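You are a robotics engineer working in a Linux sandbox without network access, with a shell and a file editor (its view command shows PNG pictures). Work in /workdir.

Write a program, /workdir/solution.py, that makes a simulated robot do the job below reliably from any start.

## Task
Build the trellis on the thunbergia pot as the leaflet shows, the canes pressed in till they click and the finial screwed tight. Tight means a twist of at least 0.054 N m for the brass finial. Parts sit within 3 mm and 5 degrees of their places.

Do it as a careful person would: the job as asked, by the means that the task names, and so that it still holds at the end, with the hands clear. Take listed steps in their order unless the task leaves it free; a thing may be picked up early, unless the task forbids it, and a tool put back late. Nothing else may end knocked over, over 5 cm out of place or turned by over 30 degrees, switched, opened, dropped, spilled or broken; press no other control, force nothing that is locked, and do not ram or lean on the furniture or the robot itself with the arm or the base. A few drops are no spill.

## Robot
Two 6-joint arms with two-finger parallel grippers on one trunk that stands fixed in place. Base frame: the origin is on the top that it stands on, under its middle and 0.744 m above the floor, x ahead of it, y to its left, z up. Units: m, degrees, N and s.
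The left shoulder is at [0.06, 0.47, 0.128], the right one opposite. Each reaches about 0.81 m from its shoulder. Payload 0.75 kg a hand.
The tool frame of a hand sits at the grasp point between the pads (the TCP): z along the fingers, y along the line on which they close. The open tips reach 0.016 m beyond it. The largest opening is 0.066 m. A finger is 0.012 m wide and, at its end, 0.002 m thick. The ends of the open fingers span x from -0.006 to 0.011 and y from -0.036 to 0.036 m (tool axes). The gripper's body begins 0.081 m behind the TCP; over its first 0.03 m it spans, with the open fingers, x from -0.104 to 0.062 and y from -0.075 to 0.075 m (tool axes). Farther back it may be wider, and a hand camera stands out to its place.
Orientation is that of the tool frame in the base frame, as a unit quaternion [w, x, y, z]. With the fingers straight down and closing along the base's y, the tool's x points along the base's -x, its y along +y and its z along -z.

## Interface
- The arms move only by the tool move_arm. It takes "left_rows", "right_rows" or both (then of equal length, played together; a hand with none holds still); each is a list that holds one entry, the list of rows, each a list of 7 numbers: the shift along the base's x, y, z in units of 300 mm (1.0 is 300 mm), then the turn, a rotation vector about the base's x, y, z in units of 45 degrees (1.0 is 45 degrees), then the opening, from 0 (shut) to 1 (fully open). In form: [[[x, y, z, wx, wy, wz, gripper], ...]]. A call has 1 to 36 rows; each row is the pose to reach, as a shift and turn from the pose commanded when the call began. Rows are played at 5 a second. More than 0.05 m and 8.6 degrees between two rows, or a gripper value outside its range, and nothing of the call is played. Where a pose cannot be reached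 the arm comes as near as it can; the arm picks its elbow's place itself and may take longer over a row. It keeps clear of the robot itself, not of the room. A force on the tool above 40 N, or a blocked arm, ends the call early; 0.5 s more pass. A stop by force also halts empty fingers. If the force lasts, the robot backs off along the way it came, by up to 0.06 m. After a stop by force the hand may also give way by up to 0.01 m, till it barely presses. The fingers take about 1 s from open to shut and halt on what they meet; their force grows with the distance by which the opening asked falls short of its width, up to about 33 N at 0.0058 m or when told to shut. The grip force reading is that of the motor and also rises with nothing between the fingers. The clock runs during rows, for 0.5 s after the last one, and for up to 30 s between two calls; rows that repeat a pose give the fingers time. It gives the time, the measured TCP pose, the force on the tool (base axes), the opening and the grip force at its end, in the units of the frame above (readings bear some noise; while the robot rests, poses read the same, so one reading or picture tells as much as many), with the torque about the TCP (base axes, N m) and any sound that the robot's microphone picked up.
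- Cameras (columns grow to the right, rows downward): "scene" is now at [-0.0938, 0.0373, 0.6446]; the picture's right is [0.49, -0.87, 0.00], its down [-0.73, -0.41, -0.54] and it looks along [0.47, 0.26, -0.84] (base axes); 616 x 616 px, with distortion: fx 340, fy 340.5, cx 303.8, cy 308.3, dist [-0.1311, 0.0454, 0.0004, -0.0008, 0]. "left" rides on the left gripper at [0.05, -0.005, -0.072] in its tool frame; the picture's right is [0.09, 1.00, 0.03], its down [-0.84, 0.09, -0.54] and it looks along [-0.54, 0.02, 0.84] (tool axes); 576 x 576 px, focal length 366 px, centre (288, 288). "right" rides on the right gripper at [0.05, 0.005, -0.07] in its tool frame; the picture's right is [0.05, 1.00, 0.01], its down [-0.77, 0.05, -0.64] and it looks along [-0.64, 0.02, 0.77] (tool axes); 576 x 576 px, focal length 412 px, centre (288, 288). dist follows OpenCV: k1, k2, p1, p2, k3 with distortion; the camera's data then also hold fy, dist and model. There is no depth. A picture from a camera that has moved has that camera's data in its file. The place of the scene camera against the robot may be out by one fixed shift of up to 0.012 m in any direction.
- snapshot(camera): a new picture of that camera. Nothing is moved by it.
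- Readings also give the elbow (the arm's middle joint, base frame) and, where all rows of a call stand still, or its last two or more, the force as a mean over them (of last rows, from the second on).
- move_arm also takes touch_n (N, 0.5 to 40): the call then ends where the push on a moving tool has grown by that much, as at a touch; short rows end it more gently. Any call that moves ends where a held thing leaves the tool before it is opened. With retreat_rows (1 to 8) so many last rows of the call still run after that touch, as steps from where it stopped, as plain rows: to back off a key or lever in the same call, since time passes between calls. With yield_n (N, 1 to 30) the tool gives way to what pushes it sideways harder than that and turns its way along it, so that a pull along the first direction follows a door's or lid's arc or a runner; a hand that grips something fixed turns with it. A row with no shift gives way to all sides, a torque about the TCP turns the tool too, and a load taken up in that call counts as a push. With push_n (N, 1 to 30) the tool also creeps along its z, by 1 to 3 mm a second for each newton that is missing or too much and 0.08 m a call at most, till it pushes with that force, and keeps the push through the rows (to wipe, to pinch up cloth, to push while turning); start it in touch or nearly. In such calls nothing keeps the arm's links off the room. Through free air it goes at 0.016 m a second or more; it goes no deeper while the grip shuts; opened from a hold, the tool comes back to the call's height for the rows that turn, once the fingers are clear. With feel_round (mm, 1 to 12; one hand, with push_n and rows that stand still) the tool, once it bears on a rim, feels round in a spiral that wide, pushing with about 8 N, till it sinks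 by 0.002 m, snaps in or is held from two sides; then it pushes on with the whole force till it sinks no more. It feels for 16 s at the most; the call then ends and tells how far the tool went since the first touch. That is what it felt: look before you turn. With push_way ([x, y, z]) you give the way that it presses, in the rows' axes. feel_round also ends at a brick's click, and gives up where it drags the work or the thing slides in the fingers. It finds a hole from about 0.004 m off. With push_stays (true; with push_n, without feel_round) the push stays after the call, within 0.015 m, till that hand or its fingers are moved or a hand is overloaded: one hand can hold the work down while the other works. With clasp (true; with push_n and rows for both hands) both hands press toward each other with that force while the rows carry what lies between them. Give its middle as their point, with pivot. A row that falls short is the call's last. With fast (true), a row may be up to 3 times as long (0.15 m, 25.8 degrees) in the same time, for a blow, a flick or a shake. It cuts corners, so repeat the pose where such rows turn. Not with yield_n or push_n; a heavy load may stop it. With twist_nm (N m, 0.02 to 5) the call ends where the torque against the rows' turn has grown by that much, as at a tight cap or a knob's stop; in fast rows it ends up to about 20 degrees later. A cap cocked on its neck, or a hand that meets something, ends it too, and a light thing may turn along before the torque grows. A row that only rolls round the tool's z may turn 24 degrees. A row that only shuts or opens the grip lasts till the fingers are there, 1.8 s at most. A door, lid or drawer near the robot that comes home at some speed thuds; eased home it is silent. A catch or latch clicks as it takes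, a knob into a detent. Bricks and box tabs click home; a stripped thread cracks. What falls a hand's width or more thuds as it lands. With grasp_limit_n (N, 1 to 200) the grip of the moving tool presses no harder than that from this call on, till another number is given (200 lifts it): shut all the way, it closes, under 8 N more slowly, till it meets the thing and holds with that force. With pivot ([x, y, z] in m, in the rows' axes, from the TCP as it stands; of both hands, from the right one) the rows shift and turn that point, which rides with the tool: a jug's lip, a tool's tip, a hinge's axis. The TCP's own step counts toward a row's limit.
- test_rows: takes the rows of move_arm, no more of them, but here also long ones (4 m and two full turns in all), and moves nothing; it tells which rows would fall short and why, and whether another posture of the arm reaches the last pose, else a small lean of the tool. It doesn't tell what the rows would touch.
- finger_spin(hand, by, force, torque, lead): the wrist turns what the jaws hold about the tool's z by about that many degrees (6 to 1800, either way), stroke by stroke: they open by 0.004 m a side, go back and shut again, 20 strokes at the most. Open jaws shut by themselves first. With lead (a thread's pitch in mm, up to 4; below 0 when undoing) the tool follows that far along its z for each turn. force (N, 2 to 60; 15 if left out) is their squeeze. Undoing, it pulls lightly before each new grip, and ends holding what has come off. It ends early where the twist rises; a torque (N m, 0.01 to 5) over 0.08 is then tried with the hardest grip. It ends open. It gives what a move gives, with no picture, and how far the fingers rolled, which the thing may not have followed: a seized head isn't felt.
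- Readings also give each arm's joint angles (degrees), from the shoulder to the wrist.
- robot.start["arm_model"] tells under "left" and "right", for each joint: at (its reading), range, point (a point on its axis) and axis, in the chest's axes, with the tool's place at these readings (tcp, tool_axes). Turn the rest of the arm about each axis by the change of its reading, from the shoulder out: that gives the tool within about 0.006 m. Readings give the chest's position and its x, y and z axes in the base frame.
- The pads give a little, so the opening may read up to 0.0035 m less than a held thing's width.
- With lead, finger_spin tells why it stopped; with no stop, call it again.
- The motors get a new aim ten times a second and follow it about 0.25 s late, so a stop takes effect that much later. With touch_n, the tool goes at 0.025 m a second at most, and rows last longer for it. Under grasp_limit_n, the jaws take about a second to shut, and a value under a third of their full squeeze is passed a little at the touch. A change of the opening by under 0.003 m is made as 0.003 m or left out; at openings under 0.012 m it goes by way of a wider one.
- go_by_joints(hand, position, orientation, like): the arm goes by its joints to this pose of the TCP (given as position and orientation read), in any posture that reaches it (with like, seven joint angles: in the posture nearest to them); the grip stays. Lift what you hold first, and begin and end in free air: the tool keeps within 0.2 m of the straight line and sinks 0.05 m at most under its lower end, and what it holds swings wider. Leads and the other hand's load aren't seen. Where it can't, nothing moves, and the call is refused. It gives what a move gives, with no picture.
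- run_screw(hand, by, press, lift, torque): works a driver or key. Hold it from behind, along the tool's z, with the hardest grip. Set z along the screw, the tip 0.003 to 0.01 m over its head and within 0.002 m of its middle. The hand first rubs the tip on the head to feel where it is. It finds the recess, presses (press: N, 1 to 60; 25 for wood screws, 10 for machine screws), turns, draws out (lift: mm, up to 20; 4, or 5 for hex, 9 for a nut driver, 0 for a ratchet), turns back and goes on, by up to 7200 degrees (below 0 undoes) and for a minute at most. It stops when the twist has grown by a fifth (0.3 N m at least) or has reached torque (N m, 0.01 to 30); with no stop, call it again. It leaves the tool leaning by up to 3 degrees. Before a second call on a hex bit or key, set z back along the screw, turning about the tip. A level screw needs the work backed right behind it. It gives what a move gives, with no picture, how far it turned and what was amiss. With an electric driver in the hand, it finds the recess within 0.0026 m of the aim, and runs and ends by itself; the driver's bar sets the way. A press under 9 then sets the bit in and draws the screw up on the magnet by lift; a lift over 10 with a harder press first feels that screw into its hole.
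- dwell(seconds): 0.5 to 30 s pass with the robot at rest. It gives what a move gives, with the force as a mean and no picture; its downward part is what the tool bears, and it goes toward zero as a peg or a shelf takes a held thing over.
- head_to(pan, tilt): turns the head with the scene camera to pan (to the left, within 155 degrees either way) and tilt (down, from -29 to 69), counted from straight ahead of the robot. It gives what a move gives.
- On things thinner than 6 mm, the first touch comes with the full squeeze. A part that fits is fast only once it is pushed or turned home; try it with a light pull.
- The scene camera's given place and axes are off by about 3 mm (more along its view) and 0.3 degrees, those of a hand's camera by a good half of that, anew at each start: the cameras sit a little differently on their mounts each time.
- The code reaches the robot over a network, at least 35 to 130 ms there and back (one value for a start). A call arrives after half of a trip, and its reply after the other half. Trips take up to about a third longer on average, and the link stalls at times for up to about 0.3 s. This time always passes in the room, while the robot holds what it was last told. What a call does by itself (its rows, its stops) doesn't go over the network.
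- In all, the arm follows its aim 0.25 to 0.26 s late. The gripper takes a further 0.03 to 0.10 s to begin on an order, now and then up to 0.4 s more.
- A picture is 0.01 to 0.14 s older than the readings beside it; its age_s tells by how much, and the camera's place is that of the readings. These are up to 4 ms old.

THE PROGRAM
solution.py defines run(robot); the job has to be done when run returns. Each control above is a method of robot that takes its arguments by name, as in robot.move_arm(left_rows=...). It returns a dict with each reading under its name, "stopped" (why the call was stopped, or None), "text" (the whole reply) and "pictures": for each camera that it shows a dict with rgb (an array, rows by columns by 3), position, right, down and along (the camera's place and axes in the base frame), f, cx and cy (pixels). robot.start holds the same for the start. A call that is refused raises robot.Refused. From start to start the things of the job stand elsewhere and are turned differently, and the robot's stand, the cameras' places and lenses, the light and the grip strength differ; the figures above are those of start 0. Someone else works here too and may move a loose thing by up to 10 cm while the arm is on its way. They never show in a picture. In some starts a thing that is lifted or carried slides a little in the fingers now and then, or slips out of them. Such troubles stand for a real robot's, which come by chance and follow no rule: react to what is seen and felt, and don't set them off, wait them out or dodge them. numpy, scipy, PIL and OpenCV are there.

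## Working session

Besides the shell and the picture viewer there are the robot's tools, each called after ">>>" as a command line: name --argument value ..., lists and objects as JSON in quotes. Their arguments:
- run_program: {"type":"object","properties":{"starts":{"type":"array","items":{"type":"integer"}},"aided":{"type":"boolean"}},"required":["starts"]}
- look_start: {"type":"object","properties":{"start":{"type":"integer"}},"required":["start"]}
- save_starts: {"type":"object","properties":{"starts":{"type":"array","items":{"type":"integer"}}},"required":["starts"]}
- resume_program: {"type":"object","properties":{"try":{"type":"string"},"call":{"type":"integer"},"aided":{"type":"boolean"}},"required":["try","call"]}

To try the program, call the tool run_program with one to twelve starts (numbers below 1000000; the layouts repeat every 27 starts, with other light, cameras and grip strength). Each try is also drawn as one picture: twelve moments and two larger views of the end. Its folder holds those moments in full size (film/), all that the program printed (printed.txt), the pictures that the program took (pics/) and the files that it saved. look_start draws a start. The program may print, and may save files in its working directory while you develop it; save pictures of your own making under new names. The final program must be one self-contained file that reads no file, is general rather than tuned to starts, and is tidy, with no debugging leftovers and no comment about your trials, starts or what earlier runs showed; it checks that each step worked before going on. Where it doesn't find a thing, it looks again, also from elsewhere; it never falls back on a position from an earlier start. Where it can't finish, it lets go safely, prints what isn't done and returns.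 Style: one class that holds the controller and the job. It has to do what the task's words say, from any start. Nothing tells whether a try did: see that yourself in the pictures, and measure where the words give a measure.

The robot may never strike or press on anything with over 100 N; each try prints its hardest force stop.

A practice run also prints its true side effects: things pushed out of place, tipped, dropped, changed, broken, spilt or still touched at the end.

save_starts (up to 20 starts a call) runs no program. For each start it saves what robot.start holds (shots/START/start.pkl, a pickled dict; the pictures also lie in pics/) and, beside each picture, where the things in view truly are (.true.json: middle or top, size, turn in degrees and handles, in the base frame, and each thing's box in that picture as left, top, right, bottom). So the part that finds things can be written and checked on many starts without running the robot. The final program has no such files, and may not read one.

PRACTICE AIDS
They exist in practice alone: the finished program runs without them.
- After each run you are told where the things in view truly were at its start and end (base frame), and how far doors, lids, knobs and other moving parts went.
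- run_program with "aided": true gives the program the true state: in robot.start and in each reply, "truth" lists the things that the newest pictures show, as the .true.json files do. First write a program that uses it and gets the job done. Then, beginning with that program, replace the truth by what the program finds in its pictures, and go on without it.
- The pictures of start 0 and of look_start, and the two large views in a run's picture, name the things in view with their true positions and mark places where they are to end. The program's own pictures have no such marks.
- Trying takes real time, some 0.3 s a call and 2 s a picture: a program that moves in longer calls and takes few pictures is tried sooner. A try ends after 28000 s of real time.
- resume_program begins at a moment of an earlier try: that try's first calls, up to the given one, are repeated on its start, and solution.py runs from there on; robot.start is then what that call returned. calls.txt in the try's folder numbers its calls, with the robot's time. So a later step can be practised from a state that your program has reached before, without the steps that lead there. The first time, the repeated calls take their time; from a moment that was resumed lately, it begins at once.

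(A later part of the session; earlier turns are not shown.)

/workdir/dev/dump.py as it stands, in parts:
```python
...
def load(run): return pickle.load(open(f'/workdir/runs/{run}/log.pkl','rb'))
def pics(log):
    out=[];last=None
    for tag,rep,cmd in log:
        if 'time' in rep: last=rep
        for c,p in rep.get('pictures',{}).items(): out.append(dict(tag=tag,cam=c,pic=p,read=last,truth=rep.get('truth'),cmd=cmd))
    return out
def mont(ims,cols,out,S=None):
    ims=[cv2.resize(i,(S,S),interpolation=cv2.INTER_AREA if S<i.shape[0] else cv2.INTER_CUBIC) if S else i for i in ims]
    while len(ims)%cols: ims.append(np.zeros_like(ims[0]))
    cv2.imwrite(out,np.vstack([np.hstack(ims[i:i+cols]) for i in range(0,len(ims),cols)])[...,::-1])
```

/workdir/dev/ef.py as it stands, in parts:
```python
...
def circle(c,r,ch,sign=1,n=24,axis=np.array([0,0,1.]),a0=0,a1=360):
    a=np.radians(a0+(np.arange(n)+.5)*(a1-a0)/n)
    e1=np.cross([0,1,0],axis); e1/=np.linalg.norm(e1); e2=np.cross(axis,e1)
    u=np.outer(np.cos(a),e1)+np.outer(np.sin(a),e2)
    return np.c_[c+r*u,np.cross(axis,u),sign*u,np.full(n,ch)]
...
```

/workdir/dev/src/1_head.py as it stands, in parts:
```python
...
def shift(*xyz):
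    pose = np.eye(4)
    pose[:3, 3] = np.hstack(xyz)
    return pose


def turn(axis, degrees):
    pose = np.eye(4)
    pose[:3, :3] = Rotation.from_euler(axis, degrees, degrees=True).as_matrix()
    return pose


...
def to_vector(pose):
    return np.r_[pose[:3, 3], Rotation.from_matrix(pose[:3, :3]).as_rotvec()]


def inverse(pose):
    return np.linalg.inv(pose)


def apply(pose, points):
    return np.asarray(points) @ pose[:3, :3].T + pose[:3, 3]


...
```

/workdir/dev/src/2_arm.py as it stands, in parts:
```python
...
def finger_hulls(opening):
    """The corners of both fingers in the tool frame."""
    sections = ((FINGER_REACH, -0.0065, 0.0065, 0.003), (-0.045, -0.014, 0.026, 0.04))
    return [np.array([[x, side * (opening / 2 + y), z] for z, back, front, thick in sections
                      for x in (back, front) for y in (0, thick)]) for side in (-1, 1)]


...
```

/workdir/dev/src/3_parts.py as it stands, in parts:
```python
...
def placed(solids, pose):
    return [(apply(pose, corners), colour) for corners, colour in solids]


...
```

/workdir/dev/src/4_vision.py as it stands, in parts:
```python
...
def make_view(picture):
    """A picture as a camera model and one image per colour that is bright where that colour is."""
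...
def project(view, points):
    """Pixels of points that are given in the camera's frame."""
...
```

```bash
cd /workdir; cat dev/src/3_parts.py dev/src/4_vision.py; cat dev/base0.py dev/dump.py dev/geo.py
```

```text
# ---------------------------------------------------------------- the parts
# Each part's frame lies in the middle of its foot, z up, with sockets on its x and y axes.
# The whole kit comes a few percent larger or smaller; that scale is measured at run time.

CLAY, GREEN, IRON, BRASS, PALE, BRIGHT, ROBOT = range(7)
SOCKET_CIRCLE, SOCKET_TOP, RIM_RADIUS, RIM_TOP = 0.0676, 0.087, 0.0882, 0.0855
PLANT_RADIUS, PLANT_TOP = 0.047, 0.186
CANE_LENGTH, CANE_RADIUS, SPIGOT, CANE_FOOT, BLOCK_TOP = 0.087, 0.0055, 0.0145, 0.006, 0.021
HOOP_HEIGHT, BOSS_RADIUS, CUP_DEPTH = 0.0313, 0.0106, 0.010
HUB_RADIUS, HUB_TOP, STUD_TOP = 0.0119, 0.0543, 0.0645
FINIAL_RADIUS, FINIAL_LENGTH = 0.012, 0.0395
HOOP_SEAT = SOCKET_TOP - SPIGOT + CANE_LENGTH - CUP_DEPTH
CROWN_SEAT = HOOP_SEAT + HOOP_HEIGHT - SPIGOT + CANE_LENGTH - CUP_DEPTH
QUARTERS = np.array([[1.0, 0.0], [0.0, 1.0], [-1.0, 0.0], [0.0, -1.0]])
SOCKETS = SOCKET_CIRCLE * QUARTERS


def around(count):
    angles = 2 * np.pi * (np.arange(count) + 0.5) / count
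    return np.stack([np.cos(angles), np.sin(angles), np.zeros(count)], axis=1)


def cone(a, b, radius_a, radius_b, colour):
    """A convex solid between two circles, as (corners, colour)."""
    a, b = np.array(a, float), np.array(b, float)
    across = np.linalg.svd([b - a])[2][1:]
    spokes = 1.005 * around(24)[:, :2] @ across
    return np.vstack([a + radius_a * spokes, b + radius_b * spokes]), colour


def lathe(profile, colour, at=(0, 0)):
    return [cone((*at, z0), (*at, z1), r0, r1, colour) for (z0, r0), (z1, r1) in zip(profile, profile[1:])]


def wire(points, radius):
    return [cone(a, b, radius, radius, IRON) for a, b in zip(points, points[1:])]


def ring(height):
    points = SOCKET_CIRCLE * 1.003 * around(24) + height * UP
    return wire(np.vstack([points, points[:1]]), 0.0035)


def rim(at, height, radius, colour, count):
    """Rows (point, tangent, outward, colour) along a level edge; below 0 the radius is a hole's."""
    spokes = around(count)
    return np.c_[np.r_[at, height] + abs(radius) * spokes, np.cross(UP, spokes), np.sign(radius) * spokes,
                 np.full(count, colour)]


def model(solids=(), rims=()):
    return SimpleNamespace(solids=list(solids), rims=np.vstack([np.zeros((0, 10)), *rims]))


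def placed(solids, pose):
    return [(apply(pose, corners), colour) for corners, colour in solids]


POT = model(rims=[rim((0, 0), RIM_TOP, radius, CLAY, 100) for radius in (RIM_RADIUS, -0.0822)]
            + [rim(at, SOCKET_TOP, radius, CLAY, count) for at in SOCKETS
               for radius, count in ((0.0105, 24), (-0.00415, 14))])
PLANT = lathe([(0.09, 0.03), (0.125, PLANT_RADIUS), (PLANT_TOP - 0.008, 0.036)], GREEN)
CANE = model(lathe([(SPIGOT, CANE_RADIUS), (CANE_LENGTH - 0.002, CANE_RADIUS), (CANE_LENGTH, 0.0038)], GREEN))
FREE_CANE = model(CANE.solids + lathe([(0, 0.0022), (0.0015, 0.0035), (SPIGOT, 0.0035)], PALE))
HOOP = model([solid for at in SOCKETS for solid in lathe([(0, BOSS_RADIUS), (HOOP_HEIGHT, BOSS_RADIUS)], IRON, at)]
             + ring(0.0197), [rim(at, HOOP_HEIGHT, -0.0038, BRIGHT, 14) for at in SOCKETS])
CROWN_ARM = ((SOCKET_CIRCLE, 0.022), (0.0611, 0.0355), (0.045, 0.043), (0.025, 0.0461), (0.008, 0.046))
CROWN = model([solid for way in QUARTERS for solid in
               lathe([(0, BOSS_RADIUS), (0.0198, BOSS_RADIUS), (0.0243, 0.0059)], IRON, SOCKET_CIRCLE * way)
               + wire([(*(radius * way), z) for radius, z in CROWN_ARM], 0.0027)]
              + ring(0.0143) + lathe([(0.0381, HUB_RADIUS), (HUB_TOP, HUB_RADIUS)], IRON))
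FINIAL = model(lathe([(0, FINIAL_RADIUS), (0.0112, FINIAL_RADIUS)], BRASS) + lathe(
    [(0.0112, 0.006), (0.0145, 0.0079), (0.0204, 0.0115), (0.0278, 0.0097), (FINIAL_LENGTH, 0.0018)], BRASS))


# ---------------------------------------------------------------- pictures

def make_view(picture):
    """A picture as a camera model and one image per colour that is bright where that colour is."""
    rgb = cv2.GaussianBlur(picture["rgb"].astype(np.float32), (0, 0), 0.8)
    light = rgb.mean(axis=2)
    grey = rgb[(np.ptp(rgb, axis=2) < 0.3 * light) & (light > np.percentile(light, 55)) & (rgb.max(axis=2) < 250)]
    if len(grey) > 5000:
        white = np.median(grey, axis=0)
        rgb = rgb * (white.mean() / white)
    red, green, blue = np.moveaxis(rgb, 2, 0)
    light = rgb.mean(axis=2)
    colours = np.stack([red - (green + blue) / 2, green - red, -light - 1.5 * np.ptp(rgb, axis=2),
                        (red + green) / 2 - blue, blue, 2 * light])
    u, _, vt = np.linalg.svd(np.array([picture["right"], picture["down"], picture["along"]]).T)
    pose = shift(picture["position"])
    pose[:3, :3] = u @ vt
    return SimpleNamespace(rgb=rgb, colours=colours, pose=pose, screens=[],
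                           focal=np.array([picture["f"], picture.get("fy", picture["f"])]),
                           centre=np.array([picture["cx"], picture["cy"]]),
                           distortion=np.array(picture.get("dist", np.zeros(5)), float))


def project(view, points):
    """Pixels of points that are given in the camera's frame."""
    xy = (points[..., :2] / points[..., 2:].clip(0.005)).clip(-3, 3)
    if view.distortion.any():
        k1, k2, p1, p2, k3 = view.distortion[:5]
        x, y = xy[..., 0], xy[..., 1]
        r2 = x * x + y * y
        radial = 1 + r2.clip(max=2) * (k1 + r2.clip(max=2) * (k2 + r2.clip(max=2) * k3))
        xy = np.stack([x * radial + 2 * p1 * x * y + p2 * (r2 + 2 * x * x),
                       y * radial + 2 * p2 * x * y + p1 * (r2 + 2 * y * y)], axis=-1)
    return xy * view.focal + view.centre


def in_picture(view, pixels, border=3):
    return ((pixels >= border) & (pixels < np.array(view.rgb.shape[1::-1]) - border)).all(axis=-1)


def outline(view, part, pose, border=3):
    """The edges that a part at this pose (camera frame) shows: points, normals and colours."""
    solids = placed(part.solids, pose) + placed(view.screens, inverse(view.pose))
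    depths = np.array([np.linalg.norm(corners.mean(axis=0)) for corners, _ in solids] + [np.inf])
    kinds = np.array([colour for _, colour in solids] + [-1])
    height, width = view.rgb.shape[:2]
    front = np.full((2 * height, 2 * width), len(solids), np.uint8)
    gap, rows = (2.0 if view.distortion.any() else 4.0), []
    for index in np.argsort(-depths[:-1]):
        corners, colour = solids[index]
        pixels = project(view, corners)
        hull = cv2.convexHull(pixels.astype(np.float32), returnPoints=False).ravel()
        cv2.fillConvexPoly(front, np.int32(32 * pixels[hull]), int(index), shift=4)
        if index < len(part.solids):
            ahead = np.roll(hull, -1)
            sides = pixels[ahead] - pixels[hull]
            lengths = np.linalg.norm(sides, axis=1) + 1e-9
            ends = np.cumsum(lengths)
            marks = np.arange(gap / 2, ends[-1], gap)
            side = np.searchsorted(ends, marks)
            left = ((ends[side] - marks) / lengths[side])[:, None]
            rows.append(np.c_[corners[hull[side]] * left + corners[ahead[side]] * (1 - left),
                              sides[side, ::-1] * [1, -1] / lengths[side, None],
                              np.full(len(side), colour), np.ones(len(side))])
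    if len(part.rims):
        pixels, along, outward = (project(view, apply(pose, part.rims[:, :3] + step))
                                  for step in (0, 1e-4 * part.rims[:, 3:6], 1e-4 * part.rims[:, 6:9]))
        normals = (along - pixels)[:, ::-1] * [1, -1]
        normals *= (np.sign((normals * (outward - pixels)).sum(axis=1))
                    / (np.linalg.norm(normals, axis=1) + 1e-12))[:, None]
        rows.append(np.c_[apply(pose, part.rims[:, :3]), normals, part.rims[:, 9], np.zeros(len(normals))])
    rows = np.vstack(rows)
    points, normals, colours, silhouette = rows[:, :3], rows[:, 3:5], rows[:, 5].astype(int), rows[:, 6] > 0
    pixels = project(view, points)
    seen = in_picture(view, pixels, border) & (points[:, 2] > 0.02)
    for step in (0.3 * gap, 0.75 * gap):
        x, y = np.rint(2 * (pixels + step * normals)).astype(int).T
        other = front[y.clip(0, 2 * height - 1), x.clip(0, 2 * width - 1)]
        seen &= depths[other] > np.linalg.norm(points, axis=1) - 0.018
        seen &= ~silhouette | ((kinds[other] != colours) & (kinds[other] != ROBOT))
    return apply(inverse(pose), points[seen]), normals[seen], colours[seen]


def find_edges(view, pixels, normals, colours, reach):
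    """Where each colour falls off along its normal, within reach pixels, and whether it does at all."""
    steps = np.arange(-reach - 1, reach + 1.01, 0.5)
    line = pixels[:, None] + steps[:, None] * normals[:, None]
    values = map_coordinates(view.colours, [np.repeat(colours[:, None], len(steps), 1), line[..., 1], line[..., 0]],
                             order=1, mode="nearest")
    fall = values[:, :-2] - values[:, 2:]
    before, here, after, steps = fall[:, :-2], fall[:, 1:-1], fall[:, 2:], steps[2:-2]
    merit = np.sqrt(here.clip(0)) * np.exp(-0.5 * (steps / reach)**2) * (here >= before) * (here > after) * (here > 3)
    best = np.arange(len(pixels)), merit.argmax(axis=1)
    offsets = steps[best[1]] + 0.25 * (before - after)[best] / (before - 2 * here + after)[best].clip(max=-1e-6)
    return pixels + offsets.clip(-reach, reach)[:, None] * normals, merit[best] > 0


def slide_outline(view, pixels, normals, colours, reach):
    """The pixels after the shift and zoom, within reach, that lays them best on the picture's edges."""
    slopes = np.zeros((*view.colours.shape, 2), np.float32)
    for colour in np.unique(colours):
        smooth = cv2.GaussianBlur(view.colours[colour], (0, 0), 1.5)
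        slopes[colour] = np.dstack([cv2.Sobel(smooth, -1, 1, 0), cv2.Sobel(smooth, -1, 0, 1)]) / 8
    slopes[:, [0, -1]] = slopes[:, :, [0, -1]] = 0
    steps = np.arange(-int(reach), reach + 1, 2).astype(int)
    shifts = np.stack(np.meshgrid(steps, steps), axis=-1).reshape(-1, 1, 2)
    some, middle, best = slice(None, None, 1 + len(pixels) // 250), pixels.mean(axis=0), (-np.inf, pixels)
    for zoom in (1.0, 0.97, 1.03, 0.94, 1.06)[:5 if reach > 40 else 3]:
        zoomed = middle + zoom * (pixels - middle)
        x, y = np.moveaxis((np.rint(zoomed[some]).astype(int) + shifts).clip(0, slopes.shape[1] - 1), 2, 0)
        merit = np.tanh(-(slopes[colours[some], y, x] * normals[some]).sum(axis=2) / 4).sum(axis=1)
        if merit.max() > best[0]:
            best = merit.max(), zoomed + shifts[merit.argmax()]
    return best[1]


def fit(view, part, guess, scale, doubt, search=0.0):
    """Fits a part's outline near a guessed pose.

    doubt holds the guess's six standard deviations in the part's frame, search is how far off it may
    be at worst. Gives the pose, the share of the outline that was found and the fit's normal equations.
    """
    start = inverse(view.pose) @ guess
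    start[:3, 3] /= scale
    prior = np.diag(1 / np.r_[doubt[:3], np.radians(doubt[3:]), 0.4]**2)
    state = np.zeros(7)
    result = SimpleNamespace(pose=guess, share=0.0, count=0)

    def pixels_at(points, change):
        return project(view, apply(start @ from_vector(state[:6] + change), points))

    if search:
        reach = min(110, search * view.focal[0] / np.linalg.norm(start[:3, 3] + 0.04 * start[:3, 2]))
        points, normals, colours = outline(view, part, start, -reach / 2)
        if len(points) < 12:
            return result
        goal = slide_outline(view, pixels_at(points, 0), normals, colours, reach)
        for _ in range(3):
            miss, slope = jacobian(lambda change: (pixels_at(points, change) - goal).ravel(), 6)
            weight = 20 / len(points)
            state[:6] -= np.linalg.solve(weight * slope.T @ slope + prior[:6, :6],
                                         weight * slope.T @ miss + prior[:6, :6] @ state[:6])
    for reach in (4, 3, 2, 2) if view.distortion.any() else (9, 6, 4, 2.5, 2):
        points, normals, colours = outline(view, part, start @ from_vector(state))
        if len(points) < 12:
            return result
        goal, found = find_edges(view, pixels_at(points, 0), normals, colours, reach)
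        for _ in range(2):
            # The seventh unknown is by how many pixels blur and shadow swell the outline.
            miss, slope = jacobian(lambda change: ((pixels_at(points, change[:6]) - goal) * normals).sum(axis=1)
                                   + state[6] + change[6], 7)
            weighted = slope.T * found / (1 + (2.5 * miss / reach)**2)**2
            state -= np.linalg.solve(weighted @ slope + prior, weighted @ miss + prior @ state)
    miss = ((pixels_at(points, 0) - goal) * normals).sum(axis=1) + state[6]
    good = found & (abs(miss) < 1.0)
    relative = start @ from_vector(state)
    pose = view.pose @ shift(relative[:3, 3] * (scale - 1)) @ relative
    return SimpleNamespace(pose=pose, share=good.mean(), count=good.sum(), relative=relative,
                           pixels=pixels_at(points, 0), good=good,
                           hessian=(weighted @ slope)[:6, :6], gradient=(weighted @ miss)[:6])


import numpy as np, pickle, time
from scipy.spatial.transform import Rotation as Rot

def quat_R(q):
    return Rot.from_quat([q[1],q[2],q[3],q[0]]).as_matrix()
def rz(d): return Rot.from_euler('z',d,degrees=True).as_matrix()
def ry(d): return Rot.from_euler('y',d,degrees=True).as_matrix()
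def rx(d): return Rot.from_euler('x',d,degrees=True).as_matrix()
DOWN=np.diag([-1.,1,-1])
class B:
    def __init__(s,robot):
        s.r=robot; s.last=robot.start; s.log=[]
        s.cmd={h:[np.array(s.last[h+'_position']),quat_R(s.last[h+'_orientation']),1.0] for h in('left','right')}
    def note(s,tag,rep):
        s.last=rep
        s.log.append((tag,rep,{h:[np.copy(x) for x in s.cmd[h]] for h in s.cmd}))
        return rep
    def rows(s,h,p,R,g,step=0.03,ang=7,hold=0,nmin=1):
        p0,R0,g0=s.cmd[h]
        d=p-p0; w=Rot.from_matrix(R@R0.T).as_rotvec(degrees=True)
        n=int(max(nmin,np.ceil(np.linalg.norm(d)/step),np.ceil(np.linalg.norm(w)/ang)))
        return [[*(d*k/n/0.3),*(w*k/n/45),g] for k in list(range(1,n+1))+[n]*hold]
    def go(s,h,p=None,R=None,g=None,step=0.03,ang=7,hold=0,tag='',nmin=1,**kw):
        p=s.cmd[h][0] if p is None else np.array(p,float); R=s.cmd[h][1] if R is None else R; g=s.cmd[h][2] if g is None else g
        rows=s.rows(h,p,R,g,step,ang,hold,nmin)
        rep=s.r.move_arm(**{h+'_rows':[[[float(x) for x in r] for r in rows]]},**kw)
        s.cmd[h]=[p,R,g]
        s.note(tag,rep)
        pr=np.array(rep[h+'_position']); Rr=quat_R(rep[h+'_orientation'])
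        print(tag,h,'t',rep['time'],'cmd',p.round(4),'err mm',((pr-p)*1000).round(1),'rot',Rot.from_matrix(Rr@R.T).as_rotvec(degrees=True).round(1),'F',rep[h+'_ft_force'],'op',rep[h+'_opening'],rep[h+'_gripper_force'],'stop',rep['stopped'],list(rep.get('pictures',{})))
        return rep
    def snap(s,c,tag=''):
        return s.note(tag,s.r.snapshot(camera=c))
    def save(s):
        pickle.dump(s.log,open('log.pkl','wb'))
SH={'left':np.array([0.06,0.47,0.128]),'right':np.array([0.06,-0.47,0.128])}
def ik(h,p,R):
    s=-1 if h=='left' else 1
    w=p-0.2*R[:,2]-SH[h]; az=np.degrees(np.arctan2(w[1],w[0])); r=np.hypot(w[0],w[1]); d=np.linalg.norm(w)
    a,b=np.hypot(.3,.06),.3
    if d>0.6: return None
    al=np.degrees(np.arccos((a*a+d*d-b*b)/(2*a*d))); be=np.degrees(np.arccos((a*a+b*b-d*d)/(2*a*b)))
    up=np.degrees(np.arctan2(r,w[2]))-al; q2=up-11.31; q4=180-be+11.31
    M=(rz(az)@ry(q2+q4)).T@R
    e=Rot.from_matrix(M).as_euler('ZYZ',degrees=True)
    q=np.array([s*az,q2,0,q4,s*e[0],e[1],s*e[2]])
    if abs(q[4])>100 or q[5]>122 or abs(q[6])>165 or q[1]>68: return None
    return q
def radial(h,p): return np.degrees(np.arctan2(p[1]-SH[h][1],p[0]-SH[h][0]))
def tool(yaw,tilt=0): return rz(yaw)@ry(-tilt)@DOWN
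import pickle,sys,cv2,numpy as np
def load(run): return pickle.load(open(f'/workdir/runs/{run}/log.pkl','rb'))
def pics(log):
    out=[];last=None
    for tag,rep,cmd in log:
        if 'time' in rep: last=rep
        for c,p in rep.get('pictures',{}).items(): out.append(dict(tag=tag,cam=c,pic=p,read=last,truth=rep.get('truth'),cmd=cmd))
    return out
def mont(ims,cols,out,S=None):
    ims=[cv2.resize(i,(S,S),interpolation=cv2.INTER_AREA if S<i.shape[0] else cv2.INTER_CUBIC) if S else i for i in ims]
    while len(ims)%cols: ims.append(np.zeros_like(ims[0]))
    cv2.imwrite(out,np.vstack([np.hstack(ims[i:i+cols]) for i in range(0,len(ims),cols)])[...,::-1])
import numpy as np, cv2, json, pickle
from scipy.spatial.transform import Rotation as Rot
def quat_R(q): return Rot.from_quat([q[1],q[2],q[3],q[0]]).as_matrix()
def rz(d): return Rot.from_euler('z',d,degrees=True).as_matrix()
def ry(d): return Rot.from_euler('y',d,degrees=True).as_matrix()
def rx(d): return Rot.from_euler('x',d,degrees=True).as_matrix()
class Cam:
    def __init__(s,p):
        s.p=np.array(p['position'],float); R=np.array([p['right'],p['down'],p['along']],float).T
        u,_,vt=np.linalg.svd(R); s.R=u@vt
        s.f=p['f']; s.fy=p.get('fy',p['f']); s.c=np.array([p['cx'],p['cy']]); s.d=np.array(p.get('dist',np.zeros(5)),float); s.rgb=p.get('rgb')
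    def proj(s,X):
        Y=(np.atleast_2d(X)-s.p)@s.R; x=Y[:,0]/Y[:,2]; y=Y[:,1]/Y[:,2]; k1,k2,p1,p2,k3=s.d[:5]
        r2=x*x+y*y; g=1+k1*r2+k2*r2**2+k3*r2**3
        xd=x*g+2*p1*x*y+p2*(r2+2*x*x); yd=y*g+p1*(r2+2*y*y)+2*p2*x*y
        return np.stack([xd*s.f+s.c[0],yd*s.fy+s.c[1]],1)
    def ray(s,uv):
        K=np.array([[s.f,0,s.c[0]],[0,s.fy,s.c[1]],[0,0,1]])
        n=cv2.undistortPointsIter(np.array(uv,float).reshape(-1,1,2),K,s.d,None,None,(3,50,1e-9)).reshape(-1,2)
        return np.c_[n,np.ones(len(n))]@s.R.T
    def onz(s,uv,z):
        r=s.ray(uv); return s.p+r*((z-s.p[2])/r[:,2])[:,None]
```

View /workdir/start0/pics/000_scene.png

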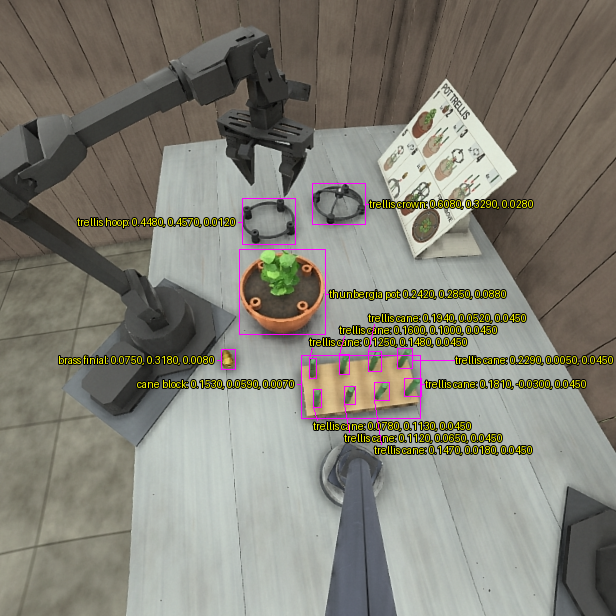

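```bash
cd /workdir; cat dev/t6.py | head -80; ls runs; cat shots/0/pics/000_scene.true.json | head -c 3000
```

```text
from dump import *; from geo import *
from scipy.optimize import least_squares
np.set_printoptions(linewidth=200,suppress=True,precision=2)
X=pickle.load(open('poses23.pkl','rb'))
def chain(h,q):
    s=-1 if h=='left' else 1; p=np.array([0.06,-s*0.47,0.128]); R=np.eye(3); out=[]
    for a,ax,off in zip(q*[s,1,1,s,1,s],(2,1,1,2,1,2),([0,0,0],[.06,0,.3],[0,0,.2],[0,0,.1],[0,0,.105],[0,0,.095])):
        out.append((p,R[:,ax])); R=R@Rot.from_rotvec(np.eye(3)[ax]*a).as_matrix(); p=p+R@off
    return p,R,out
def torque(h,q):
    p,R,J=chain(h,q); P=[j[0] for j in J]+[p]; m=[0,.8,.32,.41,.12,.6]; com=[0,(P[1]*.3+P[2]*.7),(P[2]+P[3])/2,(P[3]+P[4])/2,(P[4]+P[5])/2,P[5]]
    s=-1 if h=='left' else 1
    return np.array([0]+[sum(np.cross(com[k]-J[i][0],[0,0,-9.8*m[k]])@J[i][1] for k in range(i,6)) for i in range(1,6)])*[s,1,1,s,1,s]
def model(z,h,rd,mode):
    q=np.radians(np.delete(rd[h+'_joint angles'],2)); o=z[2:][:22] if h=='left' else z[2:][22:]; t=torque(h,q)
    d=o[:6].copy()
    if mode>0: d[1:5]+=o[12:16]*t[1:5]
    if mode>1: d[1:5]+=o[16:20]*np.tanh(t[1:5]/0.05)
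    p0,R0,_=chain(h,q); p,R,_=chain(h,q+d)
    w=Rot.from_matrix(R@R0.T).as_rotvec()+R0@o[9:12]; dp=p-p0+R0@o[6:9]
    cam=p0+R0@[.05,0,-.072]
    return np.r_[dp+[0,0,z[0]]+z[1]*(cam-[.261,.058,.08])+[z[22],z[23],0],w+[0,0,z[44]]]
for mode in(0,1,2):
    sig=np.r_[.01,.003,np.tile(np.r_[[.02]*6,[.002]*3,[.004]*3,.003,.005,.01,.02,[.005]*4,.0005,.0005],2)]; sig[44]=.005
    W=np.array([.0003]*3+[.002]*3)
    f=lambda z:np.r_[np.concatenate([(model(z,h,rd,mode)-x)/W for h,x,rd,_ in X]),z/sig]
    r=least_squares(f,np.zeros(46),x_scale=sig); z=r.x; res=r.fun[:-46].reshape(-1,6)*W
    print('mode',mode,'rms mm',res[:,:3].std(0)*1000,'deg',np.degrees(res[:,3:].std(0)),'z',z[0]*1000,'scale%',z[1]*100)
    for o in(z[2:24],z[24:]): print('   off',np.degrees(o[:6]),'cam',o[6:9]*1000,np.degrees(o[9:12]),'flex',np.degrees(o[12:16]),'lash',np.degrees(o[16:20]))
002_start1
004_start12
005_start23
006_start5
{"time_s": 0.0, "things": [{"name": "thunbergia pot", "centre": [0.242, 0.285, 0.088], "size": [0.175, 0.175, 0.183], "yaw": -156.0, "tilt": 0, "foot_top_z": [-0.004, 0.18], "box": [239, 249, 325, 334]}, {"name": "trellis hoop", "centre": [0.448, 0.457, 0.012], "size": [0.143, 0.143, 0.031], "yaw": -132.0, "tilt": 0, "foot_top_z": [-0.004, 0.027], "box": [242, 198, 295, 244]}, {"name": "trellis crown", "centre": [0.608, 0.329, 0.028], "size": [0.143, 0.143, 0.064], "yaw": 143.0, "tilt": 0, "foot_top_z": [-0.004, 0.06], "box": [312, 183, 365, 224]}, {"name": "trellis cane", "centre": [0.125, 0.148, 0.045], "size": [0.012, 0.012, 0.086], "yaw": 84.0, "tilt": 0, "foot_top_z": [0.002, 0.088], "box": [309, 358, 316, 378]}, {"name": "trellis cane", "centre": [0.16, 0.1, 0.045], "size": [0.012, 0.012, 0.086], "yaw": -147.0, "tilt": 0, "foot_top_z": [0.002, 0.088], "box": [339, 354, 349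, 374]}, {"name": "trellis cane", "centre": [0.194, 0.052, 0.045], "size": [0.012, 0.012, 0.086], "yaw": 93.0, "tilt": 0, "foot_top_z": [0.002, 0.088], "box": [368, 351, 381, 371]}, {"name": "trellis cane", "centre": [0.229, 0.005, 0.045], "size": [0.012, 0.012, 0.086], "yaw": 106.0, "tilt": 0, "foot_top_z": [0.002, 0.088], "box": [397, 348, 412, 368]}, {"name": "trellis cane", "centre": [0.078, 0.113, 0.045], "size": [0.012, 0.012, 0.086], "yaw": -50.0, "tilt": 0, "foot_top_z": [0.002, 0.088], "box": [313, 389, 321, 407]}, {"name": "trellis cane", "centre": [0.112, 0.065, 0.045], "size": [0.012, 0.012, 0.086], "yaw": -164.0, "tilt": 0, "foot_top_z": [0.002, 0.088], "box": [344, 386, 355, 404]}, {"name": "trellis cane", "centre": [0.147, 0.018, 0.045], "size": [0.012, 0.012, 0.086], "yaw": 132.0, "tilt": 0, "foot_top_z": [0.002, 0.088], "box": [374, 382, 389, 400]}, {"name": "trellis cane", "centre": [0.181, -0.03, 0.045], "size": [0.012, 0.012, 0.086], "yaw": 164.0, "tilt": 0, "foot_top_z": [0.002, 0.088], "box": [404, 378, 421, 396]}, {"name": "brass finial", "centre": [0.075, 0.318, 0.008], "size": [0.024, 0.024, 0.039], "yaw": 59.0, "tilt": 90, "foot_top_z": [-0.004, 0.02], "box": [221, 349, 235, 369]}, {"name": "cane block", "centre": [0.153, 0.059, 0.007], "size": [0.098, 0.216, 0.021], "yaw": -144.0, "tilt": 0, "foot_top_z": [-0.004, 0.017], "box": [301, 355, 420, 418]}]}
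```

```bash
cd /workdir/dev; cat > build.sh <<'EOF'
#!/bin/bash
# usage: build.sh [tail files...]  -> /workdir/solution.py ; always also writes dev/lib.py (no tail)
cd /workdir/dev
cat src/[0-9]_*.py > lib.py
cat lib.py "$@" > ../solution.py
python3 -c "import ast;ast.parse(open('../solution.py').read())"
EOF
chmod +x build.sh; cat src/[0-9]_*.py > lib.py
cat > t7.py <<'EOF'
from dump import *; from lib import *
import time
np.set_printoptions(linewidth=200,suppress=True,precision=2)
P=pics(load('005_start23'))
def pose_of(rd,h):
    q=rd[h+'_orientation']; T=shift(rd[h+'_position']); T[:3,:3]=Rotation.from_quat([*q[1:],q[0]]).as_matrix(); return T
def tr(truth,name): return [t for t in truth if t['name']==name]
T0=P[36]['truth']
print([(t['name'],t['centre'],t['yaw']) for t in T0])
ims=[]
for i,name,part in [(0,'trellis crown',CROWN),(3,'trellis crown',CROWN),(7,'trellis hoop',HOOP),(10,'trellis hoop',HOOP),(14,'thunbergia pot',POT),(20,'thunbergia pot',POT),(28,'thunbergia pot',POT),(40,'thunbergia pot',POT),(53,'trellis cane',CANE)]:
    p=P[i]; t=tr(T0,name)[0]; v=make_view(p['pic']); h=p['cam']
    g=shift(t['centre'][0],t['centre'][1],t['foot_top_z'][0])@turn('z',t['yaw']+45)
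    tool=pose_of(p['read'],h)
    v.screens=placed([(c,ROBOT) for c in finger_hulls(p['read'][h+'_opening'])],tool)
    if part is POT: v.screens+=placed(PLANT,g)
    t0=time.time(); r=fit(v,part,g,1.0,[.01,.01,.01,3,3,5],0.02); dt=time.time()-t0
    print(i,name,'share %.2f'%r.share,r.count,to_vector(inverse(g)@r.pose)*[1e3,1e3,1e3,57.3,57.3,57.3],'%.2fs'%dt)
    im=p['pic']['rgb'].copy()
    if r.count:
        for px,gd in zip(r.pixels,r.good): cv2.circle(im,tuple(np.int32(px*16)),16,(0,255,0) if gd else (255,0,0),-1,shift=4)
    for c in finger_hulls(p['read'][h+'_opening']):
        px=project(v,apply(inverse(v.pose)@tool,c)); cv2.polylines(im,[np.int32(cv2.convexHull(px.astype(np.float32)))],True,(0,255,255))
    ims.append(im)
mont(ims,3,'m0.png')
EOF
python3 t7.py
```

```text
[('thunbergia pot', [0.261, 0.058, 0.091], -102.0), ('trellis hoop', [0.249, 0.26, 0.013], -3.0), ('trellis crown', [0.423, 0.359, 0.03], 20.0), ('trellis cane', [0.137, -0.091, 0.047], -120.0), ('trellis cane', [0.197, -0.094, 0.047], -5.0), ('trellis cane', [0.256, -0.096, 0.047], 22.0), ('trellis cane', [0.316, -0.099, 0.047], -63.0), ('trellis cane', [0.134, -0.151, 0.047], -75.0), ('trellis cane', [0.194, -0.153, 0.047], -73.0), ('trellis cane', [0.254, -0.156, 0.047], -138.0), ('trellis cane', [0.314, -0.159, 0.047], -155.0), ('brass finial', [0.355, -0.22, 0.01], 125.0), ('leaflet', [0.67, 0.4, 0.13], -84.0), ('cane block', [0.225, -0.125, 0.008], -92.0)]
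0 trellis crown share 0.88 409 [ 1.36  2.46 -1.51  1.26  0.23  0.68] 0.14s
3 trellis crown share 0.80 493 [ 3.05  2.84  0.66  0.3  -0.46  1.19] 0.16s
7 trellis hoop share 0.81 350 [ 3.3   1.81 -0.95  1.14 -0.24  1.13] 0.17s
10 trellis hoop share 0.88 371 [ 3.45  2.68 -1.2   0.66 -0.16  1.3 ] 0.14s
14 thunbergia pot share 0.99 169 [-1.1   5.48 -0.18  0.53  0.47  0.98] 0.04s
20 thunbergia pot share 1.00 259 [-1.51  6.02  0.45  0.7   0.32  1.11] 0.03s
28 thunbergia pot share 0.98 202 [-3.66  4.46  0.16  0.59  0.38  1.02] 0.04s
40 thunbergia pot share 0.96 223 [ 2.16 -1.06 -5.82 -0.71 -0.43 -0.92] 0.03s
53 trellis cane share 0.00 0 [-0. -0.  0.  0.  0. -0.] 0.00s
```

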